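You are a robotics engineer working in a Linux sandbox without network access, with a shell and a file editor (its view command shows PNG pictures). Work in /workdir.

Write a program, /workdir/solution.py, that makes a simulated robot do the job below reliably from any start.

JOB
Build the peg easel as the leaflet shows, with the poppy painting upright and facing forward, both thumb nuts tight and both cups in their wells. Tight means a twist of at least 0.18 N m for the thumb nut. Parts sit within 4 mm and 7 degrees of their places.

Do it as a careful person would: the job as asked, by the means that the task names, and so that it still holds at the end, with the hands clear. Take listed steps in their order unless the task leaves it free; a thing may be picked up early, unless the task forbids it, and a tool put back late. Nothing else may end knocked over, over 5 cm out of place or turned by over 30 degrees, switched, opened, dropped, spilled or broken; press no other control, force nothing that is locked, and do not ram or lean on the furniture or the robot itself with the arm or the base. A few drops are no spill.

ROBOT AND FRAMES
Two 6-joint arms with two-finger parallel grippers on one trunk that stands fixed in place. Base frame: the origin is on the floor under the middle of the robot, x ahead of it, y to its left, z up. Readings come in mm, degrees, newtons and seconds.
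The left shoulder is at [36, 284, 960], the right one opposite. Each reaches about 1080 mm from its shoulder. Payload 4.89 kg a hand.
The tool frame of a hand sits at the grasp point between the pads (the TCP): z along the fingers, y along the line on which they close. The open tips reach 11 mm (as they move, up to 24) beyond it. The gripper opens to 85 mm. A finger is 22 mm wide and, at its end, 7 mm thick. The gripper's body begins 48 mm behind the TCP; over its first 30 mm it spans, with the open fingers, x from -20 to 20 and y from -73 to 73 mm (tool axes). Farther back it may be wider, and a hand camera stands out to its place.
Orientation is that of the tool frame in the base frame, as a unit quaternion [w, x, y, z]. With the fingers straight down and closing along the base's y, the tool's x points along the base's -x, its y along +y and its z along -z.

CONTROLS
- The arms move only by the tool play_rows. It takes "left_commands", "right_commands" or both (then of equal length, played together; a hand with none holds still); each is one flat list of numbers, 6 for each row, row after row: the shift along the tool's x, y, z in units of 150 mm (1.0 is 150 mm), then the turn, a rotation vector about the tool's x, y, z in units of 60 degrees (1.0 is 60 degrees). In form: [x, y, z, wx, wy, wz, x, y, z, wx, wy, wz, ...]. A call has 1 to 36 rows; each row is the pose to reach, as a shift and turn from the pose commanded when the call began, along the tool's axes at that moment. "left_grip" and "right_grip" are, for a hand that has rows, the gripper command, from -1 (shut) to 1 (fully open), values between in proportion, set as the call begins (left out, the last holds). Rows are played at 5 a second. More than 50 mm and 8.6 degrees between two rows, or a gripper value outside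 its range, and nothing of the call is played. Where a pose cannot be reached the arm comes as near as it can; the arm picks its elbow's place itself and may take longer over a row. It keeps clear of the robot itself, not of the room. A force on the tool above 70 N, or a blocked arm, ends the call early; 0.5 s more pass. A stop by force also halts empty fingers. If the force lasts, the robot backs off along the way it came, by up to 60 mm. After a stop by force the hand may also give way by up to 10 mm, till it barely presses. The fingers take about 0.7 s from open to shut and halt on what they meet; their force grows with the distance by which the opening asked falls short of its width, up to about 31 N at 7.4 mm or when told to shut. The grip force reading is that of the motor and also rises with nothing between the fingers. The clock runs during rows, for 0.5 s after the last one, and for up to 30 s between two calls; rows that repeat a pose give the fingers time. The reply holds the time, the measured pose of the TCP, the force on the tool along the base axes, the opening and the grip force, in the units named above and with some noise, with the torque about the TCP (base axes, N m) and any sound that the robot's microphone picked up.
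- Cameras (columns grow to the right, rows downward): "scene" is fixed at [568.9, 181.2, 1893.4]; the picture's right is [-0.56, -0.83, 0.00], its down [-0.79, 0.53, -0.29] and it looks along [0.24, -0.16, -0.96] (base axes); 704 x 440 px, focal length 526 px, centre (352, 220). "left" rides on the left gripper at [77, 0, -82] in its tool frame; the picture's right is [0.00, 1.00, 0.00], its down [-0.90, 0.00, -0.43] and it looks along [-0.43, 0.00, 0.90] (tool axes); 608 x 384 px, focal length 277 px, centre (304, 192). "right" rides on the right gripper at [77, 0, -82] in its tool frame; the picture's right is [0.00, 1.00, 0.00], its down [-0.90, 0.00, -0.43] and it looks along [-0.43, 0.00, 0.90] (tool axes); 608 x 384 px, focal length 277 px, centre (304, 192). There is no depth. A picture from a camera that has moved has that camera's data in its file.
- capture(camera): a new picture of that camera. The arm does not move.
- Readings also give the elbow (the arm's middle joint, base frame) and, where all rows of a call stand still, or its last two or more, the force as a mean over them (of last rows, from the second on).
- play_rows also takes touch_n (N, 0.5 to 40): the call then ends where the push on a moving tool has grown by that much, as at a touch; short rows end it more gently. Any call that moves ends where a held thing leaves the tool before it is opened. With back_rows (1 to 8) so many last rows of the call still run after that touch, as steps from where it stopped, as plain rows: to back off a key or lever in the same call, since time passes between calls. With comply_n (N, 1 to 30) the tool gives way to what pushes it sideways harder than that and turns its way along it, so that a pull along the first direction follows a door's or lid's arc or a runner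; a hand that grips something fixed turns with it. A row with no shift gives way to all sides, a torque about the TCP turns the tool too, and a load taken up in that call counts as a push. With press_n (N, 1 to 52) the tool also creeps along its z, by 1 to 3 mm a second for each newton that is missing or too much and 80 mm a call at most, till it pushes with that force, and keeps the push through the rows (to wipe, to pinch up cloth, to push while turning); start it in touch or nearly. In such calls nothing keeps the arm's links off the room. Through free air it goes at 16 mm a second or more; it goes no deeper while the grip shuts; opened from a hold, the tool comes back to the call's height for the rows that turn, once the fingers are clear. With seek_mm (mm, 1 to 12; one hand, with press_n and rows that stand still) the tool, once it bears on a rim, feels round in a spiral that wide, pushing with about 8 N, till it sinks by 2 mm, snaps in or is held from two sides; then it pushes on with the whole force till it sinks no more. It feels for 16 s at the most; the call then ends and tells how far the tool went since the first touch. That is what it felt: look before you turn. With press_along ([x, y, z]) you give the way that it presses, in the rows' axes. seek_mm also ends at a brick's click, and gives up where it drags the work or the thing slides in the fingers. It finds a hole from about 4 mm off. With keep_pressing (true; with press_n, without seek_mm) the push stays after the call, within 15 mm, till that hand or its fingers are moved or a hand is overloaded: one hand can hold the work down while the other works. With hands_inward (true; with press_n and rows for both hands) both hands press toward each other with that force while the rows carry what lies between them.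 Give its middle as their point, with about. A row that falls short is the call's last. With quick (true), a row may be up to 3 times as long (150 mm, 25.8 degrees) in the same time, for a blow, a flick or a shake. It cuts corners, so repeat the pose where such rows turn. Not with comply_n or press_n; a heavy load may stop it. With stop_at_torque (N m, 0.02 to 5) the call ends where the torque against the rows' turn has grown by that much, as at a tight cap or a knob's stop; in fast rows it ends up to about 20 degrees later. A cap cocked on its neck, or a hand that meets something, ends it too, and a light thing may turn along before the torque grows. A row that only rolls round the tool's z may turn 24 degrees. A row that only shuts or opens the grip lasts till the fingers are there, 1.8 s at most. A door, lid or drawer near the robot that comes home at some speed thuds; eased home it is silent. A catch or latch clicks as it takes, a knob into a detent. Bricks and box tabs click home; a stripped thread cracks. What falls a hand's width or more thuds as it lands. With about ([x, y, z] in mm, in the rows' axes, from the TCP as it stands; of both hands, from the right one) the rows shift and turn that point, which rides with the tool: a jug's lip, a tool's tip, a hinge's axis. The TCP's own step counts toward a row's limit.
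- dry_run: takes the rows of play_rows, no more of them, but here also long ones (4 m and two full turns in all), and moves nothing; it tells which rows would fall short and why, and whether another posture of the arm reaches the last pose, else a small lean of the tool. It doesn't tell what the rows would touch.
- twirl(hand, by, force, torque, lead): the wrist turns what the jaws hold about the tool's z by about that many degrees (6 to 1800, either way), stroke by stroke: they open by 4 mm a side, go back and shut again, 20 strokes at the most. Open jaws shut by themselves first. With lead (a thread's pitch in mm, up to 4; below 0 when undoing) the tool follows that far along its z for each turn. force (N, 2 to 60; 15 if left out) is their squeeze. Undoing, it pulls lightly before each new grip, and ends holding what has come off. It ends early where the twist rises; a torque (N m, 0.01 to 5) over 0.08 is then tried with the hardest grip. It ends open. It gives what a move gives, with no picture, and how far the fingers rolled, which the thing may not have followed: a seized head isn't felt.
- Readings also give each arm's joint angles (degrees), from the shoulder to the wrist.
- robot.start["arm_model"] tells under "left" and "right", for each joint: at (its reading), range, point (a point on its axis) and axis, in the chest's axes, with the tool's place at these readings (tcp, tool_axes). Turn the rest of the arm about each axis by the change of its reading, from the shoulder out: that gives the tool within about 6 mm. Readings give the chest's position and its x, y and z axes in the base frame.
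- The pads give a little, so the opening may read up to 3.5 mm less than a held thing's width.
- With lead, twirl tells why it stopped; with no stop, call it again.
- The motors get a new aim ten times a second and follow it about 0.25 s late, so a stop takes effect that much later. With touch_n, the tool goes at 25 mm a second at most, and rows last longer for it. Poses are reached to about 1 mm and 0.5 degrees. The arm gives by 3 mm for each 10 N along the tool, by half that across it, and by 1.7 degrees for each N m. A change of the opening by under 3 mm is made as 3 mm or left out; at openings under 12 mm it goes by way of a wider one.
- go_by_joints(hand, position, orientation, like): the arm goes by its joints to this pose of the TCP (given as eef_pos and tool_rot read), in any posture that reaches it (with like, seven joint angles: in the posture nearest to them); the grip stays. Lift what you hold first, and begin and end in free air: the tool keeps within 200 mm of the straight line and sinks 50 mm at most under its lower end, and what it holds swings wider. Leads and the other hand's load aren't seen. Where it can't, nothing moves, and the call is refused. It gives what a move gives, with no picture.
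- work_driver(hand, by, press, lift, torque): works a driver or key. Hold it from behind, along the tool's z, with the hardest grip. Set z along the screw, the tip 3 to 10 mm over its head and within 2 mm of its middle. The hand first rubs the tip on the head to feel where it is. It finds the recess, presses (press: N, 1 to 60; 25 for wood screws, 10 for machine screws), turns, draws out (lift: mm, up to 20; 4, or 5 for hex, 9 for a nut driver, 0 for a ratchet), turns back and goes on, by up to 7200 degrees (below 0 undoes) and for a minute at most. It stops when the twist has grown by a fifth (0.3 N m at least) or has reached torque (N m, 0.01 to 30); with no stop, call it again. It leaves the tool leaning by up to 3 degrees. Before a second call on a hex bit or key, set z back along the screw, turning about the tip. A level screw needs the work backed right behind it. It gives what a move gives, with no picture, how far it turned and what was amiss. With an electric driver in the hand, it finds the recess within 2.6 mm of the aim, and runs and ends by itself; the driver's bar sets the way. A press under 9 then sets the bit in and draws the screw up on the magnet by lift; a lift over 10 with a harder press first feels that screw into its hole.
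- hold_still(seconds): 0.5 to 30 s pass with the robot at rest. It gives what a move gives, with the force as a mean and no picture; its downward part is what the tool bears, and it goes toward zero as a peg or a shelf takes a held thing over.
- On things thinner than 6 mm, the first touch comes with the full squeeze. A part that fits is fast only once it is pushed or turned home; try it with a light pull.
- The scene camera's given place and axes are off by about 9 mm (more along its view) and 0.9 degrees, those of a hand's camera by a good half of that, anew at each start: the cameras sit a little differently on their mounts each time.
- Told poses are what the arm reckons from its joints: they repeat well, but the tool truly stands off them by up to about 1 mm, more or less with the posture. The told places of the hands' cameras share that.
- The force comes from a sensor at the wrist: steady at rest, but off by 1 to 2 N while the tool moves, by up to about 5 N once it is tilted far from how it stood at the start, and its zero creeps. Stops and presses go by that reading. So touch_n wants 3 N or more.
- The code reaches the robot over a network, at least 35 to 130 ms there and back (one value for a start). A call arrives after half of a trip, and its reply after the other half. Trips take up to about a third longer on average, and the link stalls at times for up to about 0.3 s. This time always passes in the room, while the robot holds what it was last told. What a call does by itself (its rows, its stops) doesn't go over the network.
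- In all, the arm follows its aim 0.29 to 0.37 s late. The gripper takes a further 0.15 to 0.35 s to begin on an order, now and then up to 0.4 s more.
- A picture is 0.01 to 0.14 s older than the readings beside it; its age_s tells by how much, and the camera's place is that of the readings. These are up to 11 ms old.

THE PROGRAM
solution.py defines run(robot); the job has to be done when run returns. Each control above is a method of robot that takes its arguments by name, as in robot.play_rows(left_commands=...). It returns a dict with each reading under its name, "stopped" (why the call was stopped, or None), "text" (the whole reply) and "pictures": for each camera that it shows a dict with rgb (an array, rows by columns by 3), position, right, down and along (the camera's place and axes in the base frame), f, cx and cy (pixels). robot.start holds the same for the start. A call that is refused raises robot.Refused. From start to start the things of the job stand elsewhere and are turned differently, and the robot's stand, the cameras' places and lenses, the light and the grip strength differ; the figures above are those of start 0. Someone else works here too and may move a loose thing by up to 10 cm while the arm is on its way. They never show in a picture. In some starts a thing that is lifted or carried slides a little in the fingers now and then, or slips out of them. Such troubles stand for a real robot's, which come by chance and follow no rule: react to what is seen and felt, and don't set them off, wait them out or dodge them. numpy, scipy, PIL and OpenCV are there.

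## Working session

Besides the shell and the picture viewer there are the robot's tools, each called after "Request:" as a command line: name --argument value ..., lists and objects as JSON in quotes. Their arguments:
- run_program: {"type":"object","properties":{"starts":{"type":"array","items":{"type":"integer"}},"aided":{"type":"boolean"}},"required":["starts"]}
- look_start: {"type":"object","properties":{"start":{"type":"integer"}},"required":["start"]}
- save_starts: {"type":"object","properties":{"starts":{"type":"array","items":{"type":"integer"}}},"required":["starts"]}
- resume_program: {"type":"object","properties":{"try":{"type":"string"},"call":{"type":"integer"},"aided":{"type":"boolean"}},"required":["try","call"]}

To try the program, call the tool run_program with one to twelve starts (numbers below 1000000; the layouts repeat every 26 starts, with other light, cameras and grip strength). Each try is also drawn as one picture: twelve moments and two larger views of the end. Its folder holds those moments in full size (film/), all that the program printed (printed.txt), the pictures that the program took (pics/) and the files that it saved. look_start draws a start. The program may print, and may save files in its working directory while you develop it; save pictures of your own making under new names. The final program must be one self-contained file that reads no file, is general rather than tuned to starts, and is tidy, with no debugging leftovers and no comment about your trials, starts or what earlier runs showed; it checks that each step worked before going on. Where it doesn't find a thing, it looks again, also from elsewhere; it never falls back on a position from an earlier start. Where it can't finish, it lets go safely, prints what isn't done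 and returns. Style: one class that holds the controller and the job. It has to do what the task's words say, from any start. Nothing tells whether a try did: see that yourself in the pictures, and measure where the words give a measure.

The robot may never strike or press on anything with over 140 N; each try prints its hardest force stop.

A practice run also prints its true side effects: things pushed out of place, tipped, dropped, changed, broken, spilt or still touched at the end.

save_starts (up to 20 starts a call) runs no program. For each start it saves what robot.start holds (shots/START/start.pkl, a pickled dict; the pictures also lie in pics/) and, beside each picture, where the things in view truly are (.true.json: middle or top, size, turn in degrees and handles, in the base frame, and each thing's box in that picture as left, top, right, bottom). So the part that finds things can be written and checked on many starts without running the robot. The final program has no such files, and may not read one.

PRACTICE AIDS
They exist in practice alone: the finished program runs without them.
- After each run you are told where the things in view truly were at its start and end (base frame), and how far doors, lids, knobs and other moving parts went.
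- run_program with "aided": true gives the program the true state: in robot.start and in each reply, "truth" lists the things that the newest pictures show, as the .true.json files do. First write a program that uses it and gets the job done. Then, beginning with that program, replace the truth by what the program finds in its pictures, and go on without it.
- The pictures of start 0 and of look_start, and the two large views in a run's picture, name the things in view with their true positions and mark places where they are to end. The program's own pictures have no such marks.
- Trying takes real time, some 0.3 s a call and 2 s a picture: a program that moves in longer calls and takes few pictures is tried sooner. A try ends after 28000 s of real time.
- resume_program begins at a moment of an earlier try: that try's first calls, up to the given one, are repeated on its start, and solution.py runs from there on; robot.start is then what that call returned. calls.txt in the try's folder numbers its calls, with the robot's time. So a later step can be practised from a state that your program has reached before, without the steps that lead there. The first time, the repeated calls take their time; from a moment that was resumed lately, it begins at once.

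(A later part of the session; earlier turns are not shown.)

```bash
cd /workdir; cat src/75_mount.py src/77_nut.py
```

```text
    # ------------------------------------------------------------ mounting

    def fit_easel(self, pictures, part=None):
        """Fits the base, its uprights and a held or just mounted part to pictures; the first one sets the frame."""
        base = self.base
        base.pose = frame(np.r_[base.pose[:2, 3], self.table.height], UP, base.pose[:3, 1] * [1, 1, 0])
        unknowns = [self.freedom(base, [3, 3, 0.7, 0.2, 0.2, 1.5]), *self.drifts(pictures)]
        for upright in self.all_of(UPRIGHT):
            if upright.seat is not None and upright is not part:
                upright.seat = upright.meant
                unknowns.append(self.freedom(upright, [0.1, 0.1, 0.4, 0.3, 0.4, 0.3],
                                             upright.seat @ shift(z=SOCKET_DEPTH / 2)))
        if part:
            is_held = part.seat is None
            unknowns.append(self.grip_freedom(part, pictures) if is_held else self.freedom(part, [1, 1, 3, 1, 1, 1]))
        self.fit(pictures, unknowns, (5, 3, 2, 1.5, 1.2))

    def find_easel(self, pictures):
        """Fits the easel to pictures, also where it has slid a little."""
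        self.fit_easel(pictures)
        if self.agreement(pictures, self.base)[0] < 0.55:
            self.fit(pictures, [self.freedom(self.base, [8, 8, 0.1, 0.1, 0.1, 4])], (4, 3, 2), slack=14)
            self.fit_easel(pictures)

    def check_easel(self, pictures):
        share, points = self.agreement(pictures, self.base)
        if points > 40 and share < 0.55:
            raise Setback("the easel is not where it was")

    def observe(self, side, earlier=(), afresh=True):
        """Looks with both hands at the easel and at the part in the hand of side."""
        self.check_hold(side)
        thing = self.held[side]
        pictures = [self.capture(side), self.capture(OTHER[side])]
        if self.in_sight(pictures[1], self.cloud(thing), thing).mean() < 0.05:
            pictures.pop()
        pictures += earlier
        if afresh:
            self.find_easel(pictures)
            self.fit_grip(side, pictures[:1] if thing.model is CUP else pictures)
        self.fit_easel(pictures, thing)
        self.check_easel(pictures)
        return pictures

    def watch(self, side, task, earlier=()):
        """Brings the free hand's camera to where it sees a held part meet its place; tells whether it could."""
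        thing, other = self.held[side], OTHER[side]
        height = min(task.tight + 4, self.height_left(side, task))
        coming = [self.approach(task, task.twin, thing.grip, h) for h in (height, max(height - 25, 0))]
        points = np.vstack([carry(coming[0] @ thing.grip, ring(15, 8)[0] + mouth - depth * UP)
                            for mouth in task.mouths for depth in task.depths])
        eyes = [carry(self.aim[side], LENS[:3, 3])] + [picture.told[:3, 3] for picture in earlier]
        thing.pose = coming[0] @ thing.grip
        pose = self.vantage(other, points, 160 + 30 * len(task.mouths), task.slants, eyes, coming=coming)
        thing.pose = self.aim[side] @ thing.grip
        if pose is not None:
            self.travel(other, pose, gap=85)
        return pose is not None

    def way(self, task):
        return self.base.pose[:3, :3] @ task.way

    def offsets(self, task, pose):
        """How far a part at pose is from its seat along its way, and how its mouths stand off that way."""
        off = carry(pose, task.mouths) - carry(self.base.pose @ self.seat_of(task, task.twin), task.mouths)
        heights = -off @ self.way(task)
        return heights.mean(), off + np.outer(heights, self.way(task))

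    def height_left(self, side, task):
        return self.offsets(task, self.aim[side] @ self.held[side].grip)[0]

    def run_up(self, side, task, height):
        """The joints lag a little behind their aims, so a part always arrives the way that it is to go on."""
        poses = [self.approach(task, task.twin, self.held[side].grip, height + h) for h in (8, 8, 6, 4, 2, 0)]
        self.line(side, poses[0], step=10)
        self.play(side, poses)

    def align(self, side, task):
        """Lines a held part up just short of where it fits tightly, by what the cameras show of both."""
        thing = self.held[side]
        self.watch(side, task)
        earlier = self.observe(side)[1:]
        for attempt in range(1, 6):
            self.run_up(side, task, task.tight + 4)
            if attempt == 1 and not self.watch(side, task, earlier):
                earlier = []
            self.observe(side, earlier, afresh=attempt == 1)
            misses = self.offsets(task, thing.pose)[1]
            miss = max(length(misses.mean(0)), 0.5 * length(misses).max())
            turned = apart(self.base.pose @ self.seat_of(task, task.twin), thing.pose)[1]
            if miss < task.play + 0.1 * attempt and turned < 0.7 + 0.1 * attempt:
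                break

    def advance(self, side, task, height, force, step=3):
        """Moves a held part on along its way till it is height mm short of its seat or meets this force."""
        thing, free = self.held[side], self.force(side)
        aside = self.offsets(task, self.aim[side] @ thing.grip)[1].mean(0)
        goal = shift(*aside) @ self.approach(task, task.twin, thing.grip, height)
        if not self.line(side, goal, step=step, touch_n=force):
            self.ease(side, free)
        self.check_hold(side)

    def press(self, side, task, force, **options):
        along, free = self.aim[side][:3, :3].T @ self.way(task), self.force(side)
        self.play(side, [self.aim[side]] * 4, press_n=force, press_along=along.tolist(), **options)
        self.ease(side, free)
        self.check_hold(side)

    def withdraw(self, side, task):
        """Draws a held part off the easel, the way it came."""
        height, misses = self.offsets(task, self.aim[side] @ self.held[side].grip)
        if height < task.entry + 12 and length(misses).max() < 30:
            self.line(side, shift(*self.way(task) * (height - task.entry - 14)) @ self.aim[side], step=6)

    def dab(self, side, task):
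        """Tries a small part on its place with light touches, ever farther round its aim; tells whether it went in."""
        thing = self.held[side]
        bottom = self.stop_short(task, thing.grip, thing.width) - 3
        across = frame(np.zeros(3), self.way(task), [0, 1, 0])
        for k in range(20):
            aside = shift(*carry(across @ turn("z", 137.5 * k), [0.45 * np.sqrt(k), 0, 0]))
            self.play(side, [aside @ self.approach(task, task.twin, thing.grip, task.tight + h) for h in (8, 8, 5, 3)])
            self.line(side, aside @ self.approach(task, task.twin, thing.grip, bottom), step=1.5, touch_n=4)
            self.check_hold(side)
            if self.height_left(side, task) < task.tight - 4:
                return True
        return False

    def enter(self, side, task, feel):
        """Gets a lined-up part past its mouth, pressing or feeling round if it catches; tells whether it is in."""
        if task.model is NUT or task.model is CUP:
            return self.dab(side, task)
        inside = task.tight - 3.5
        self.advance(side, task, inside - 3, 5, step=1.5)
        self.observe(side)
        if self.height_left(side, task) > inside and task.model is not PEG:
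            self.press(side, task, 8, **({"seek_mm": 3} if feel else {}))
            self.observe(side)
        return self.height_left(side, task) < inside

    def slide_home(self, side, task):
        """Moves a part that is past its mouth on to its seat."""
        thing = self.held[side]
        short = self.stop_short(task, thing.grip, thing.width)
        for attempt in range(4 * (self.height_left(side, task) > short + 1.5)):
            if task.model is PEG:
                self.advance(side, task, short or -1, 4)
                self.observe(side)
            else:
                self.advance(side, task, short - 3, 6 + 5 * attempt)
            if self.height_left(side, task) < short + 2:
                return
            if task.model is not PEG:
                self.press(side, task, 9 + 4 * attempt, comply_n=2)
                self.observe(side)
                if self.height_left(side, task) < short + 2:
                    return

    def book(self, task, thing, height):
        """Books a part as mounted, height mm short of its seat."""
        thing.meant, thing.seat = task.seat @ task.twin, self.seat_of(task, task.twin, height)
        task.part = thing

    def bring(self, task):
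        """Fetches a part, unless a hand holds it already, and carries it to its place; gives the hand."""
        side = next((s for s in SIDES if self.held[s]), None) or self.fetch(task)
        thing = self.held[side]
        for brush in (0, 1.5):
            cost, twin = self.seat_option(side, thing, task, thing.grip, thing.width, brush)
            if cost < np.inf:
                break
        else:
            raise Setback(f"the {thing.model.name} sits badly in the fingers")
        task.twin = twin
        self.travel(side, self.approach(task, twin, thing.grip, task.entry + 20))
        self.measure_grip(side)
        return side

    def take_hold_again(self, task, pictures):
        """Grasps a part that sits on the easel but is not home; gives the hand."""
        thing, plans = task.part, []
        for side, grasp in product(SIDES, thing.model.grasps):
            grip = inverse(grasp.pose)
            cost, twin = self.seat_option(side, thing, task, grip, grasp.width)
            if cost < np.inf:
                plans.append(Record(cost=cost + grasp.cost + self.stop_short(task, grip, grasp.width), side=side,
                                    twin=twin, grasp=grasp, opening=grasp.width + 10,
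                                    pose=self.where(thing) @ inverse(task.twin) @ twin))
        if not plans:
            raise Setback(f"no grasp can reach the {thing.model.name} on the easel")
        plan = min(plans, key=lambda option: option.cost)
        thing.seat, task.twin = thing.seat @ inverse(task.twin) @ plan.twin, plan.twin
        thing.meant = task.seat @ plan.twin
        self.grasp(thing, plan, pictures)
        task.part = None
        self.watch(plan.side, task)
        self.observe(plan.side)
        return plan.side

    def push_home(self, task):
        """Taps a peg that sits in its hole the rest of the way with the shut fingers; one long push would wedge it."""
        thing = task.part
        height = self.offsets(task, self.where(thing))[0]
        pushes = [pinch([0, 0, PEG_HEAD], tilt, 0)[0] for tilt in (0, 15)] + pinch([-6, 0, PEG_HEAD + 11], 90, 0)
        grips = [inverse(push.pose) for push in pushes]
        plans = [(*self.seat_option(side, thing, task, grip, 0), side, grip) for side in SIDES for grip in grips]
        cost, twin, side, grip = min(plans, key=lambda plan: plan[0] - 4 * plan[3][2, 2] ** 2)
        if cost == np.inf:
            raise Setback("no hand can reach the peg on the easel")
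        before = self.approach(task, twin, grip, task.entry + 15)
        self.travel(side, before, gap=0)
        if not self.line(side, self.approach(task, twin, grip, height + 3), step=5, touch_n=4):
            self.play(side, [self.approach(task, twin, grip, h + back)
                             for h in np.arange(height - 2, -3.5, -2) for back in (0, 0, 0, 4, 4, 4)])
        self.line(side, before, step=12)
        thing.seat = self.seat_of(task, task.twin)

    def fit_seat(self, task, pictures):
        """Fits how a part sits on the easel, trying all heights at which it may have stuck; tells its likeness."""
        thing, tries = task.part, []
        self.find_easel(pictures)
        self.fit_easel(pictures, thing)
        for height in [None, 0, 4, 8, 13, task.tight, task.entry]:
            if height is not None:
                thing.seat = self.seat_of(task, task.twin, height)
                self.fit(pictures, [self.freedom(thing, [2, 2, 3, 2, 2, 2])], (4, 3, 2, 1.5), slack=5)
            tries.append((self.likeness(pictures, thing), len(tries), thing.seat))
        likeness, _, thing.seat = max(tries)
        if thing.model.round:
            thing.seat = frame(thing.seat[:3, 3], thing.seat[:3, 2], thing.meant[:3, 1])
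        return likeness

    def examine(self, task):
        """Looks at a part on the easel and fits how it sits; gives the pictures, or None if it is gone."""
        thing, pictures = task.part, []
        pose, start = self.where(thing), thing.seat
        points = carry(pose, thing.model.cloud[::2])
        points = points[self.room_for_eyes(points, thing)]
        slants = LEVEL if task.model is PEG and self.yaw > 0 else (35, 55, 70)
        for side in sorted(SIDES, key=lambda s: -SIDES[s] * (pose[1, 3] - self.base.pose[1, 3] + 1)):
            pictures += self.look_at(side, points, 180 + 0.7 * thing.model.radius, 2, slants, thing)
            if pictures and self.fit_seat(task, pictures) > 0.85 * thing.model.enough:
                if self.agreement(pictures, self.base)[0] > 0.55:
                    return pictures
            thing.seat = start
        self.check_easel(pictures)
        return None

    def room_for_eyes(self, points, thing):
        """Which points of a mounted part lie outside the other parts."""
        return np.min([distances(points, self.where(t) @ place, half, is_rod) for t in self.family(self.base)
                       if t is not thing for place, half, is_rod in t.model.solids], axis=0) > 0.5

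    def is_home(self, task):
        thing = task.part
        height, misses = self.offsets(task, self.where(thing))
        in_line = length(misses).max() < (4 if task.hosts else 2.6) and angle(thing.seat[:3, 2], thing.meant[:3, 2]) < 6
        return -4 < height < 2.4 and in_line and (task.fast or task.model is not NUT)

    def install(self, task):
        """Mounts one part and makes sure that it sits."""
        for _ in range(6):
            if task.part:
                pictures = self.examine(task)
                task.unseen = 0 if pictures else task.unseen + 1
                if task.unseen == 2:
                    self.lose(task.part)
                    task.part, task.unseen = None, 0
                if not pictures:
                    raise Setback(f"the {task.model.name} is not seen on the easel")
                if self.is_home(task):
                    return
                if task.model is PEG:
                    self.push_home(task)
                    continue
                if task.model is NUT and self.offsets(task, self.where(task.part))[0] < THREAD_LENGTH + 3:
                    self.tighten(task, pictures)
                    continue
                side = self.take_hold_again(task, pictures)
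            else:
                side = self.bring(task)
            thing = self.held[side]
            for attempt in range(4):
                height, misses = self.offsets(task, thing.pose)
                if height < task.tight - 3.5 and length(misses).max() < 2.6:
                    break
                if attempt == 3:
                    raise Setback(f"the {thing.model.name} does not go in")
                self.withdraw(side, task)
                self.align(side, task)
                if self.enter(side, task, feel=attempt > 0):
                    break
            self.slide_home(side, task)
            self.book(task, thing, max(self.height_left(side, task), 0))
            self.draw_back(side, thing.width + 10)
        raise Setback(f"the {task.model.name} does not go home")

    # ------------------------------------------------------------ work with both hands

    def ledge_pose(self):
        return self.base.pose @ self.seat_of(next(task for task in self.tasks if task.model is LEDGE), EYE)

    def choose_hands(self, task, options, gap, spots, rolls):
        """The best option (side, grip, cost) for a hand at a mounted part, with the other one's grasp on the ledge."""
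        plans = []
        for side, grip, cost in options:
            tool = self.approach(task, EYE, grip, 0)
            cost += self.strain(side, [tool @ shift(z=-back) for back in (6, 25, 55)], gap, [task.part], 2)
            bodies = [self.body(side, tool @ twist([0, 0, z, 0, 0, roll]), gap) for roll in rolls for z in (0, -55)]
            for spot, tilt in product(spots, (45, 53, 61)) if cost < np.inf else ():
                for grasp in pinch([spot, 0, 5], tilt * np.sign(spot), 54):
                    path = [self.ledge_pose() @ grasp.pose @ shift(z=-back) for back in (0, 30, 60)]
                    room = min(self.between(body, self.other_arm(side, pose)) for body in bodies for pose in path[::2])
                    if room > 12:
                        strain = self.strain(OTHER[side], path, LEDGE_OPENING, self.all_of(LEDGE)) + 40 / room
                        plans.append(Record(cost=cost + strain - tilt / 30, side=side, grip=grip, gap=gap,
                                            end=np.sign(spot), grasp=grasp))
        plan = min((plan for plan in plans if plan.cost < np.inf), key=lambda plan: plan.cost, default=None)
        if plan is None:
            raise Setback(f"the hands cannot reach the {task.model.name} and the ledge at once")
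        return plan

    def reach_in(self, side, goal):
        self.line(side, goal @ shift(z=-22))
        if self.line(side, goal, step=5, touch_n=6) and apart(self.tool(side), goal)[0] > 2.5:
            raise Setback("the fingers met something at the easel")

    @contextmanager
    def hands_at(self, task, plan, pictures, height):
        """Sets open fingers round a part, height mm short of its seat, while the other hand holds the ledge.

        That keeps the light easel from sliding along, and takes the weight off the pegs.
        """
        side, helper = plan.side, OTHER[plan.side]
        waiting = self.ledge_pose() @ plan.grasp.pose @ shift(z=-60)
        self.park_other(helper)
        self.travel(helper, waiting, gap=LEDGE_OPENING)
        self.travel(side, self.approach(task, EYE, plan.grip, 0) @ shift(z=-55), gap=max(plan.gap, NUT_OPENING))
        if apart(self.aim[helper], waiting)[0] > 5:
            raise Setback("the arms block each other")
        latest = [self.capture(side), self.capture(helper)]
        self.find_easel(latest + pictures)
        self.fit_easel(latest + pictures, task.part)
        self.check_easel(latest)
        hold, pivot = self.ledge_pose() @ plan.grasp.pose, self.ledge_pose() @ shift(95 * plan.end, 0, 10)
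        try:
            self.set_gap(side, plan.gap)
            self.reach_in(helper, hold)
            self.set_gap(helper, 0)
            if abs(self.gap(helper) - 53) > 5:
                raise Setback("the fingers missed the ledge")
            self.play(helper, [pivot @ shift(z=2) @ turn("y", 1.2 * plan.end) @ inverse(pivot) @ hold] * 3)
            self.reach_in(side, self.approach(task, EYE, plan.grip, height))
            yield
            task.part.seat = self.seat_of(task, task.twin)
        finally:
            self.draw_back(side, plan.gap)
            if self.gap(helper) < LEDGE_OPENING - 5:
                self.play(helper, [hold] * 3)
            self.draw_back(helper, LEDGE_OPENING)

    def pull_home(self, task, pictures, height):
        """Draws a peg under the ledge into its hole, by the end that stands out behind the upright."""
        options = []
        for side, tilt, roll in product(SIDES, (22, 28, 34), (90, -90)):
            corner = shift(0, 6.1 - 8 * np.tan(np.radians(tilt)), -UPRIGHT_DEPTH) @ turn("x", tilt)
            options.append((side, inverse(corner @ shift(0, -11, -tip(PEG_OPENING)) @ turn("z", roll)), tilt / 6))
        plan, way = self.choose_hands(task, options, PEG_OPENING, [95 * task.hosts[0]], [0]), self.way(task)
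        with self.hands_at(task, plan, pictures, -2):
            self.line(plan.side, shift(*-6 * way) @ self.aim[plan.side], step=0.7, touch_n=3)
            self.set_gap(plan.side, 0)
            if self.gap(plan.side) > 1:
                self.line(plan.side, shift(*(height + 3) * way) @ self.aim[plan.side], step=0.7, touch_n=4)

    def wrist_roll(self, side, pose):
        """The last joint's angle at a pose, counted so that turning a nut on lowers it."""
        return SIDES[side] * self.solve_joints(side, pose)[0][5]

    def stroke(self, side, goal, gap, sink=0.0, **options):
        """Sets the fingers and rolls the wrist to the angle goal, sinking by sink mm; tells why it stopped, if so."""
        degrees = self.wrist_roll(side, self.aim[side]) - goal
        shares = np.linspace(0, 1, 1 + int(np.ceil(abs(degrees) / 23.9)))
        rows = np.outer(shares, [0, 0, sink / 150, 0, 0, degrees / 60])
        options.update({side + "_commands": rows.ravel().tolist(), side + "_grip": gap / 42.5 - 1})
        stopped = self.call("play_rows", **options)["stopped"]
        self.aim[side] = self.tool(side) if stopped else self.aim[side] @ shift(z=sink) @ turn("z", degrees)
        return stopped

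    def run_down(self, side, height):
        """Turns a nut that is height mm short of its seat till the twist rises twice in a row; tells whether it did."""
        stops, rolled = 0, 0.0
        while not stops and rolled < 360 * (THREAD_LENGTH + 2) / THREAD_PITCH:
            sink = min(2 * STROKE / 360 * THREAD_PITCH, height)
            self.stroke(side, STROKE, NUT_OPENING)
            stops = int(bool(self.stroke(side, -STROKE, 21, sink, stop_at_torque=0.12)))
            height, rolled = height - sink, rolled + 2 * STROKE
        for _ in range(4):
            reply = self.call("twirl", hand=side, by=360, force=15, torque=NUT_TORQUE, lead=THREAD_PITCH * (height > 1))
            self.aim[side], rolled = self.tool(side), reply["fingers rolled"]
            height -= rolled / 360 * THREAD_PITCH
            stops = stops + 1 if "twist" in (reply["stopped"] or "") and (rolled < 45 or not stops) else 0
            if stops == 2:
                return True
        return False

    def tighten(self, task, pictures):
        """Tightens a nut that sits on its stud."""
        height = float(np.clip(self.offsets(task, self.where(task.part))[0], 0, THREAD_LENGTH))
        tool = self.approach(task, EYE, inverse(NUT_GRASP), 0)
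        options = [(side, inverse(turn("z", -self.wrist_roll(side, tool)) @ NUT_GRASP), 0) for side in SIDES]
        plan = self.choose_hands(task, options, NUT_OPENING, (87, -87), range(0, 360, 45))
        with self.hands_at(task, plan, pictures, height):
            task.fast = self.run_down(plan.side, height)
```

```bash
cd /workdir; grep -n "" runs/061_start1001/log.txt | sed -n '/=== install nut/,$p' | cut -c1-230 | awk 'NR<=170'
```

```text
336:[509] === install nut t 1004.7 real 1292
337:[513]      pegs 1014.9 [[60.2, -5.2, 55.2]]
338:[516]      pegs 1020.2 [[60.2, -5.2, 55.2]]
339:[518]      pegs 1023.9 [[60.2, -5.2, 55.2]]
340:[518] FIND AGAIN cup [649.94 431.62 758.52] yaw 0.8 tilt 15.7
341:[520]      pegs 1026.7 [[60.2, -5.2, 55.2]]
342:[522]      pegs 1030.6 [[60.2, -5.2, 55.2]]
343:[524]      pegs 1033.4 [[60.2, -5.2, 55.2]]
344:[524]   found cup [649.52 430.59 758.71] yaw 0.5 tilt 14.8
345:[524] inspect left nut [821.25 429.76 753.05] yaw 0.1 tilt 2.9 like 0.93 3
346:[524] grasp left nut cost 2.1 open 40 tip [0. 0. 3.] z [ 0.  0. -1.] x [-1.  0. -0.] 
347:[527]      pegs 1042.0 [[60.2, -5.2, 55.2]]
348:[527]   last look nut [0.92 0.93 0.91 0.89] points 64
349:[529]     l  {'touch_n': 6} pos [820.2 430.  773.4] F [-0.3  1.6 -0.3] T [-0.22 -0.02  0.01] gap 40.3  
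350:[530]     l  {'left_grip': -1.0} pos [820.2 430.  773.4] F [-0.7  1.7 -0.9] T [-0.21 -0.07  0.  ] gap 25.9  
351:[532]      pegs 1048.3 [[60.2, -5.2, 55.2]]
352:[532]   grip like 0.87 change [ 0.16  0.14  0.15  0.17  2.24 -0.01]
353:[536]      pegs 1059.4 [[60.2, -5.2, 55.2]]
354:[536]   grip like 0.87 change [-0.14 -0.12 -0.13  0.13  1.98 -0.01]
355:[539]      pegs 1065.8 [[60.2, -5.2, 55.2]]
356:[540]      pegs 1065.8 [[60.2, -5.2, 55.2]]
357:[540]   grip2 like 0.84 change [ 0.9   0.06 -1.59 -0.14  2.13  0.01]
358:[540]   fit base [ 0.07  0.08  0.18  0.01 -0.   -0.01] part [ 0.28  0.01 -0.42 -0.15  0.06  0.02] like [0.88 0.   0.87 0.74] tops [-0.2  0.2 -0.1] [0.1 0.  0.1]
359:[544]      pegs 1074.1 [[59.0, -3.0, 55.8]]
360:[545]      pegs 1074.1 [[59.0, -3.0, 55.8], [-60.2, -3.1, 56.1]]
361:[545]   grip2 like 0.75 change [ 0.   -0.01 -0.13  0.29 -0.12 -0.03]
362:[545]   fit base [ 0.16  0.17  0.43 -0.1   0.16  0.01] part [-0.64  0.02  0.84  0.1  -0.69 -0.01] like [0.92 0.64 0.   0.89 0.62 0.68] tops [-0.3  0.1  0.2] [ 0.3 -0.2 -0.2]
363:[548]      pegs 1078.2 [[58.3, -3.2, 55.3], [-61.0, -3.0, 55.0]]
364:[549]      pegs 1078.2 [[58.3, -3.2, 55.3], [-61.0, -3.0, 55.0]]
365:[549]   fit base [-0.3  -0.43 -0.21  0.03  0.01 -0.17] part [ 0.06  0.07  0.22 -0.01  0.71  0.  ] like [0.93 0.64 0.   0.9  0.58 0.72] tops [-0.3 -0.3  0.3] [ 0.4 -0.3 -0.3]
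366:[552]      pegs 1081.8 [[58.5, -2.7, 55.6], [-60.7, -2.8, 55.2]]
367:[553]      pegs 1081.8 [[58.5, -2.7, 55.6], [-60.7, -2.8, 55.2]]
368:[553]   fit base [-0.04  0.38  0.5  -0.07 -0.05  0.03] part [ 0.08  0.01 -0.38 -0.03 -0.55  0.  ] like [0.93 0.62 0.   0.89 0.63 0.69] tops [-0.5 -0.   0.1] [-0.1 -0.1 -0.2]
369:[556]      pegs 1085.2 [[58.6, -3.0, 55.0], [-60.6, -3.1, 54.7]]
370:[557]      pegs 1085.2 [[58.6, -3.0, 55.0], [-60.6, -3.1, 54.7]]
371:[557]   fit base [ 0.37 -0.06  0.05 -0.02  0.03  0.07] part [-0.08  0.    0.08  0.   -0.42 -0.  ] like [0.88 0.61 0.   0.89 0.61 0.69] tops [-0.6  0.2  0.1] [-0.1 -0.  -0.2]
372:[557]   aligned [ 0.28 -0.08 -0.33 -0.08 -0.53 -0.08]
373:[559]     l  {'touch_n': 4} pos [ 699.8   22.8 1043.1] F [-0.8  1.8  0.2] T [-0.24 -0.04 -0.08] gap 25.9 stopped in row 9 (left hand): TOUCH 
374:[559]   entered True 7.4
375:[563]      pegs 1096.9 [[58.2, -3.1, 55.0]]
376:[565]      pegs 1101.5 [[58.2, -3.1, 55.0]]
377:[565]   fit base [-0.54  1.85 -0.95  0.13 -0.21 -0.03] part  like [0.81 0.82] tops [-1.1  0.5 -0. ] [ 2.2 -1.8 -0.1]
378:[565]   fit base [-0.03  0.01  0.03 -0.   -0.02  0.  ] part [ 1.26 -0.7   6.05  0.08 -1.31 -0.09] like [0.81 0.82 0.84 0.88] tops [-0.9  0.3 -0. ] [ 2.5 -1.9 -0. ]
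379:[565] EXAMINED nut like 0.88 height 6.1 miss [0.6] lean 2.3 not home
380:[565]     TRUE thumb nut [703.0, 22.0, 1023.0] 102.0 12 on mast [-60.7   0.7 269.2]
381:[565]     TRUE thumb nut [858.0, 491.0, 747.0] 138.0 0 on mast [ 381.  -157.5  -47. ]
382:[565]   hands right 1 -0.4 nut [-0.87  0.   -0.48] [-0.48  0.    0.87] grip [ 0. -0. -1.] [-0.3   0.96 -0.  ]
383:[574]      pegs 1127.3 [[59.1, -4.8, 55.3]]
384:[575]      pegs 1127.3 [[59.1, -4.8, 55.3]]
385:[575]   fit base [-0.26 -0.23  0.36 -0.09  0.03  0.  ] part  like [0.9  0.97 0.8  0.81] tops [-1.1  0.9 -0. ] [ 1.8 -1.2 -0.3]
386:[575]   fit base [-0.02  0.05  0.2   0.02  0.04 -0.  ] part [ 1.49 -0.86  6.47 -0.4  -2.6  -0.01] like [0.9  0.97 0.8  0.81 0.87 0.   0.85 0.88] tops [-0.9  0.4 -0. ] [ 2.3 -1.6 -0.2]
387:[577]     l  {'touch_n': 6} pos [730.8 192.8 838.8] F [ 0.6  3.5 -0.3] T [-0.34  0.07 -0.23] gap 68.0  
388:[578]     l  {'left_grip': -1.0} pos [731.2 192.8 838.8] F [ 0.5  3.8 -0.6] T [-0.39  0.07 -0.26] gap 54.1  
389:[581]     r  {'touch_n': 6} pos [ 699.1   20.3 1045.6] F [ 1.3 -0.1 -0.2] T [0.01 0.18 0.04] gap 34.4  
390:[582]      back t 1140.1 j -167.1
391:[583]     r  {'stop_at_torque': 0.12, 'right_grip': -0.51} pos [ 699.1   20.7 1044.6] F [ 1.2 -0.4 -0.9] T [0.14 0.17 0.05] gap 25.9  
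392:[583]      stroke t 1146.0 j 167.1 Tz -0.014 other F [ 0.7  3.7 -3. ]
393:[584]      back t 1150.2 j -166.9
394:[585]     r  {'stop_at_torque': 0.12, 'right_grip': -0.51} pos [ 699.8   20.7 1043.6] F [ 1.3  0.  -0.1] T [-0.02  0.1   0.02] gap 25.9  
395:[585]      stroke t 1155.7 j 167.2 Tz -0.02 other F [ 0.3  3.8 -2.3]
396:[586]      back t 1159.8 j -166.9
397:[587]     r  {'stop_at_torque': 0.12, 'right_grip': -0.51} pos [ 699.7   20.7 1042.3] F [ 1.   0.1 -0.9] T [-0.01  0.04  0.02] gap 25.6  
398:[587]      stroke t 1165.3 j 166.8 Tz -0.02 other F [ 0.7  3.7 -3.2]
399:[588]      back t 1169.3 j -167.1
400:[589]     r  {'stop_at_torque': 0.12, 'right_grip': -0.51} pos [ 700.    20.8 1041.2] F [ 1.   0.8 -0.5] T [-0.11  0.15 -0.01] gap 25.3  
401:[589]      stroke t 1175.0 j 166.9 Tz -0.008 other F [ 0.4  3.8 -2.6]
402:[590]      back t 1179.1 j -166.9
403:[591]     r  {'stop_at_torque': 0.12, 'right_grip': -0.51} pos [ 699.8   20.5 1040.3] F [ 0.9 -0.3 -0.3] T [0.01 0.1  0.05] gap 25.3  
404:[591]      stroke t 1183.3 j 166.9 Tz -0.043 other F [ 0.5  3.5 -2.4]
405:[592]      back t 1187.4 j -166.9
406:[593]     r  {'stop_at_torque': 0.12, 'right_grip': -0.51} pos [ 700.2   20.8 1040.1] F [ 0.5  0.1 -1. ] T [-0.01  0.1   0.05] gap 25.3  
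407:[593]      stroke t 1194.7 j 167.2 Tz -0.048 other F [ 0.6  3.9 -2.7]
408:[594]      back t 1199.0 j -166.8
409:[595]     r  {'stop_at_torque': 0.12, 'right_grip': -0.51} pos [ 700.5   21.  1039.5] F [ 1.   0.3 -0.7] T [0.1  0.09 0.09] gap 25.6 stopped in row 11 (right hand): the torque grew by the amount asked 
410:[595]      stroke t 1202.7 j 13.2 Tz -0.064 other F [ 0.4  4.  -2.3]
411:[596]     r twirl {'hand': 'right', 'by': 360, 'force': 15, 'torque': 0.27, 'lead': 0.0} pos [ 700.6   21.5 1039.4] F [ 0.7 -0.3 -0.4] T [0.05 0.08 0.03] gap 38.7 the twist at the wrist rose to the torque asked for {'fingers r
412:[597]     r twirl {'hand': 'right', 'by': 360, 'force': 15, 'torque': 0.27, 'lead': 0.0} pos [ 700.5   21.4 1039.1] F [ 0.3 -0.3 -0.8] T [0.03 0.01 0.03] gap 38.7 the twist at the wrist rose to the torque asked for {'fingers r
413:[598]     r twirl {'hand': 'right', 'by': 360, 'force': 15, 'torque': 0.27, 'lead': 0.0} pos [ 700.4   21.4 1039.1] F [ 0.4 -0.3 -0.8] T [0.06 0.01 0.01] gap 38.7 the twist at the wrist rose to the torque asked for {'fingers r
414:[599]     r twirl {'hand': 'right', 'by': 360, 'force': 15, 'torque': 0.27, 'lead': 0.0} pos [ 700.7   21.4 1038.9] F [ 1.2 -0.2 -1. ] T [0.04 0.13 0.01] gap 38.7 the twist at the wrist rose to the torque asked for {'fingers r
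415:[603]   tightened False t 1276.3
416:[606]      pegs 1280.0 [[58.3, -4.5, 54.8]]
417:[608]      pegs 1283.9 [[58.3, -4.5, 54.8]]
418:[608]   fit base [-0.11 -0.5  -0.15 -0.   -0.03 -0.27] part  like [0.89 0.55] tops [-0.4  0.5 -0.1] [ 0.2  0.9 -0. ]
419:[608]   fit base [-0.   -0.02 -0.06  0.03  0.07 -0.01] part [ 0.44 -0.41  0.11 -0.03  0.01 -0.01] like [0.9  0.55 0.86 0.78] tops [-0.6  0.5 -0.1] [0.1 0.6 0. ]
420:[608] EXAMINED nut like 0.84 height 0.2 miss [0.2] lean 0.4 not home
421:[608]     TRUE thumb nut [705.0, 22.0, 1017.0] 94.0 12 on mast [-61.5   0.2 262.5]
422:[608]     TRUE thumb nut [858.0, 491.0, 747.0] 138.0 0 on mast [ 382.2 -155.   -46.2]
423:[608]   hands right 1 -0.3 nut [-0.87  0.   -0.48] [-0.48  0.    0.87] grip [ 0. -0. -1.] [-0.3   0.95 -0.  ]
424:[614]      pegs 1299.5 [[58.3, -3.8, 55.3]]
425:[615]      pegs 1299.5 [[58.3, -3.8, 55.3]]
426:[615]   fit base [ 0.13  0.19  0.25 -0.07 -0.07  0.05] part  like [0.91 0.96 0.89 0.55] tops [-0.6  0.3 -0.2] [-0.   0.2  0.2]
427:[615]   fit base [-0.01 -0.   -0.03  0.03  0.01 -0.  ] part [ 0.39 -0.17 -0.27 -0.53 -0.35 -0.  ] like [0.91 0.96 0.9  0.56 0.85 0.   0.87 0.78] tops [-0.5  0.5 -0.2] [0.1 0.2 0.1]
428:[617]     l  {'touch_n': 6} pos [729.3 192.5 838.9] F [ 0.4  4.  -0.2] T [-0.37  0.08 -0.25] gap 68.5  
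429:[618]     l  {'left_grip': -1.0} pos [729.4 192.7 839.2] F [0.3 4.  0.1] T [-0.38  0.06 -0.23] gap 54.1  
430:[621]     r  {'touch_n': 6} pos [ 700.7   21.1 1038.3] F [ 0.5 -0.7 -0.7] T [0.11 0.03 0.03] gap 34.4  
431:[622]      back t 1312.4 j -166.8
432:[623]     r  {'stop_at_torque': 0.12, 'right_grip': -0.51} pos [ 700.4   20.9 1038.2] F [ 0.9 -0.1 -0.3] T [ 0.03  0.1  -0.09] gap 25.9 stopped in row 3 (right hand): the torque grew by the amount asked 
433:[623]      stroke t 1314.5 j -164.3 Tz 0.098 other F [ 0.7  4.2 -1.6]
434:[624]     r twirl {'hand': 'right', 'by': 360, 'force': 15, 'torque': 0.27, 'lead': 0.0} pos [ 700.3   21.  1037.8] F [ 1.1  0.1 -0.8] T [-0.01  0.13 -0.02] gap 38.7 the twist at the wrist rose to the torque asked for {'finger
435:[628]   tightened True t 1335.3
436:[631]      pegs 1339.6 [[58.4, -3.0, 55.1]]
437:[633]      pegs 1343.4 [[58.4, -3.0, 55.1]]
438:[633]   fit base [-1.33  0.32 -0.05 -0.04  0.07  0.23] part  like [0.81 0.96] tops [ 0.1 -0.3  0.1] [0.1 0.9 0.1]
439:[633]   fit base [-0.02  0.05  0.17 -0.02  0.02 -0.03] part [ 0.33 -0.41 -0.63  0.47  0.25 -0.08] like [0.81 0.95 0.83 0.89] tops [ 0.3 -0.3  0.2] [-0.7  1.1  0.2]
440:[633] EXAMINED nut like 0.89 height -0.7 miss [0.6] lean 3.0 HOME
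441:[633]     TRUE thumb nut [705.0, 22.0, 1017.0] 94.0 12 on mast [-60.1  -0.5 262.1]
442:[633]     TRUE thumb nut [858.0, 491.0, 747.0] 138.0 0 on mast [ 382.8 -157.1  -47.1]
443:[637]      pegs 1353.8 [[59.7, -3.6, 55.0]]
444:[640]      pegs 1359.5 [[59.7, -3.6, 55.0], [-59.1, -8.0, 55.0]]
445:[640]   fit base [ 1.   -1.79 -0.57 -0.21 -0.1   0.13] part  like [0.83 0.76] tops [-2.3 -1.9 -0.1] [-0.2  0.3 -0. ]
446:[640]   fit base [ 0.    0.01  0.02  0.02 -0.02  0.01] part [-0.25  0.14  0.19  0.07 -2.61  0.  ] like [0.83 0.76 0.49 0.28] tops [-2.1 -1.7 -0. ] [-0.1  0.3  0. ]
447:[640] EXAMINED peg like 0.49 height 0.3 miss [0.9] lean 2.6 HOME
448:[640]     TRUE easel peg [734.0, 147.0, 815.0] 96.0 81 on mast [58.9 -2.4 55.7]
449:[640]     TRUE easel peg [755.0, 30.0, 816.0] 103.0 82 on mast [-59.9  -6.5  56. ]
450:[644]      pegs 1369.9 [[58.9, -2.4, 55.7], [-59.9, -6.5, 56.0]]
451:[647]      pegs 1375.6 [[58.9, -2.4, 55.7], [-59.9, -6.5, 56.0]]
452:[647]   fit base [-0.58  2.11 -0.16  0.08  0.07  0.  ] part  like [0.84 0.74] tops [ 0.2 -1.1  0.4] [ 2.3 -1.7 -0.1]
453:[647]   fit base [-0.05  0.03  0.02  0.    0.    0.01] part [-0.23  0.37  3.87  0.62 -3.48  0.02] like [0.84 0.74 0.54 0.24] tops [ 0.3 -1.1  0.4] [ 2.3 -1.7 -0.1]
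454:[647] EXAMINED peg like 0.52 height 3.7 miss [1.1] lean 3.2 not home
455:[647]     TRUE easel peg [734.0, 147.0, 815.0] 96.0 81 on mast [59.4 -4.4 55.5]
456:[647]     TRUE easel peg [755.0, 30.0, 816.0] 103.0 82 on mast [-59.4  -8.5  55.7]
457:[647] PULL
458:[647]   hands left -1 9.1 peg [ 0.87  0.   -0.48] [0.48 0.   0.87] grip [ 0.   -0.47  0.88] [ 0.   -0.88 -0.47]
459:[655]      pegs 1397.6 [[59.4, -4.4, 55.5], [-59.4, -8.5, 55.7]]
460:[656]      pegs 1397.6 [[59.4, -4.4, 55.5], [-59.4, -8.5, 55.7]]
461:[656]   fit base [ 0.71 -1.48  0.28  0.12 -0.07  0.01] part  like [0.82 0.95 0.84 0.74] tops [ 0.4 -0.8  0.2] [ 2.3 -1.5  0. ]
462:[656]   fit base [ 0.01 -0.01 -0.    0.   -0.    0.  ] part [-0.11  0.67  3.77 -0.23 -3.32 -0.01] like [0.82 0.95 0.84 0.74 0.23 0.   0.55 0.24] tops [ 0.4 -0.7  0.2] [ 2.4 -1.5  0.1]
463:[659]     r  {'touch_n': 6} pos [761.8 -21.2 839. ] F [ 0.6 -0.1 -2. ] T [0.26 0.04 0.07] gap 68.0  
464:[660]     r  {'right_grip': -1.0} pos [761.8 -21.5 839.1] F [ 0.4 -0.7 -2. ] T [0.31 0.04 0.09] gap 54.4  
465:[663]     l  {'touch_n': 6} pos [712.1  23.4 811.6] F [-0.1  4.  -1.4] T [-0.1  -0.09 -0.6 ] gap 13.1  
466:[664]     l  {'touch_n': 3} pos [715.   23.8 812.6] F [-0.8  3.7 -1.2] T [-0.11  0.02 -0.53] gap 13.1 stopped in row 8 (left hand): TOUCH 
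467:[665]     l  {'left_grip': -1.0} pos [714.9  23.8 812.5] F [-0.6  4.  -1.1] T [-0.1  -0.06 -0.59] gap 5.6  
468:[666]     l  {'touch_n': 4} pos [710.5  22.8 811.4] F [ 1.   3.8 -0.7] T [-0.09  0.02 -0.53] gap 5.6 stopped in row 10 (left hand): TOUCH 
469:[675]      pegs 1434.2 [[59.6, -3.8, 55.2], [-61.6, -3.4, 55.5]]
470:[677]      pegs 1437.4 [[59.6, -3.8, 55.2], [-61.6, -3.4, 55.5]]
471:[677]   fit base [-0.61  0.87 -0.23 -0.05  0.02  0.08] part  like [0.8  0.81] tops [-0.1 -0.8 -0. ] [-0.1 -0.5 -0. ]
472:[677]   fit base [-0.02  0.01  0.01 -0.    0.    0.  ] part [-0.09  0.37  1.15 -0.16 -0.06 -0.1 ] like [0.8  0.81 0.5  0.59] tops [ 0.1 -0.8 -0. ] [-0.1 -0.5 -0. ]
473:[677] EXAMINED peg like 0.6 height 1.0 miss [0.3] lean 0.2 HOME
474:[677]     TRUE easel peg [735.0, 148.0, 815.0] 96.0 80 on mast [60.2 -4.9 55.3]
475:[677]     TRUE easel peg [752.0, 28.0, 815.0] 100.0 79 on mast [-60.9  -4.3  55.5]
476:[677] === install nut t 1437.4 real 1905
477:[685]      pegs 1454.8 [[60.2, -4.9, 55.3], [-60.9, -4.3, 55.5]]
478:[686]   SHORT left [843.01 469.35 838.66] (np.float64(4.025483259254516), np.float64(0.5806005992613339))
479:[689]      pegs 1461.4 [[60.2, -4.9, 55.3], [-60.9, -4.3, 55.5]]
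480:[693]      pegs 1472.3 [[60.2, -4.9, 55.3], [-60.9, -4.3, 55.5]]
481:[693] inspect left nut [858.58 492.09 747.14] yaw 0.1 tilt 0.7 like 0.89 3
482:[693] grasp left nut cost 2.2 open 40 tip [0. 0. 3.] z [ 0.  0. -1.] x [-1.  0. -0.] 
483:[696]      pegs 1477.9 [[60.2, -4.9, 55.3], [-60.9, -4.3, 55.5]]
484:[696]   last look nut [0.85 0.86 0.87 0.86] points 56
485:[698]     l  {'touch_n': 6} pos [858.1 492.7 767.5] F [-0.7  1.6 -1. ] T [-0.21 -0.08  0.01] gap 40.0  
486:[699]     l  {'left_grip': -1.0} pos [858.1 492.7 767.5] F [-0.5  1.6 -0.7] T [-0.22 -0.05  0.01] gap 25.3  
487:[701]      pegs 1484.2 [[60.2, -4.9, 55.3], [-60.9, -4.3, 55.5]]
488:[701]   grip like 0.87 change [ 0.45  0.13  0.4   0.    0.86 -0.  ]
489:[705]      pegs 1494.8 [[60.2, -4.9, 55.3], [-60.9, -4.3, 55.5]]
490:[705]   grip like 0.88 change [-0.16  0.18 -0.15  0.16  1.56 -0.  ]
491:[708]      pegs 1500.0 [[60.2, -4.9, 55.3], [-60.9, -4.3, 55.5]]
492:[709]      pegs 1500.0 [[60.2, -4.9, 55.3]]
493:[709]   grip2 like 0.84 change [ 0.38 -0.2  -0.04  0.09 -2.18  0.02]
494:[709]   fit base [-0.01  0.01  0.04  0.02 -0.    0.01] part [-0.   -0.02  0.01 -0.02 -0.18 -0.  ] like [0.97 0.   0.87 0.73] tops [-0.3 -0.4  0.1] [-0.5  0.6  0.1]
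495:[715]      pegs 1512.0 [[59.3, -3.2, 55.7]]
496:[716]      pegs 1512.0 [[59.3, -3.2, 55.7]]
497:[716]   grip2 like 0.75 change [-0.02 -0.05 -0.26 -0.13  1.5   0.01]
498:[716]   fit base [ 0.02 -0.03 -0.    0.04  0.04 -0.02] part [ 0.17  0.08  0.13  0.04 -1.23  0.  ] like [0.97 0.52 0.   0.86 0.7  0.73] tops [-0.3 -0.3  0. ] [0.5 0.6 0. ]
499:[719]      pegs 1516.1 [[59.7, -3.2, 55.7]]
500:[720]      pegs 1516.1 [[59.7, -3.2, 55.7]]
501:[720]   fit base [ 0.04 -0.37  0.02 -0.11 -0.08  0.02] part [-0.17 -0.03  0.22  0.15 -0.06 -0.  ] like [0.97 0.52 0.   0.86 0.67 0.73] tops [-0.3 -0.3  0.1] [ 0.1  0.6 -0. ]
502:[720]   aligned [-0.4   0.32  0.43 -0.4   0.02 -0.08]
503:[722]     l  {'touch_n': 4} pos [ 682.5  139.5 1043. ] F [-0.9  1.8 -0.3] T [-0.28  0.02 -0.06] gap 25.3 stopped in row 9 (left hand): TOUCH 
504:[722]   entered True 6.9
505:[727]      pegs 1529.1 [[59.8, -3.0, 55.7]]
```

```bash
cd /workdir; sed -n '/install ledge/,/SETBACK BUG/p' runs/061_start2002/log.txt | cut -c1-230 | head -30; sed -n 335,356p runs/061_start2002/calls.txt | cut -c1-150; ls runs/061_start2002 | tail -12
```

```text
[353] === install ledge t 716.4 real 966
[353] FIND AGAIN ledge [ 860.99 -202.06  760.41] yaw -1.4 tilt 0.3
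[353] SETBACK BUG in find_again : Traceback (most recent call last):
335 669.8 s play_rows
336 673.1 s play_rows
337 673.2 s capture
338 677.9 s play_rows
339 679.9 s play_rows
340 679.9 s capture
341 684.5 s play_rows
342 684.6 s capture
343 687.9 s play_rows
344 689.6 s play_rows
345 691.7 s play_rows
346 691.7 s capture
347 699.6 s play_rows
348 706.5 s play_rows
349 708.3 s play_rows
350 712.3 s play_rows
351 713.9 s play_rows
352 716.4 s play_rows
353 716.5 s capture
354 744.1 s play_rows
355 748.3 s play_rows
356 749.4 s play_rows
o0353_examine.jpg
o0353_fit.jpg
o0365_inspect_base.jpg
o0376_inspect_base.jpg
o0390_inspect_base.jpg
o0401_inspect_base.jpg
o0412_inspect_base.jpg
o0425_inspect_base.jpg
o0437_inspect_base.jpg
pics
printed.txt
solution.py
```

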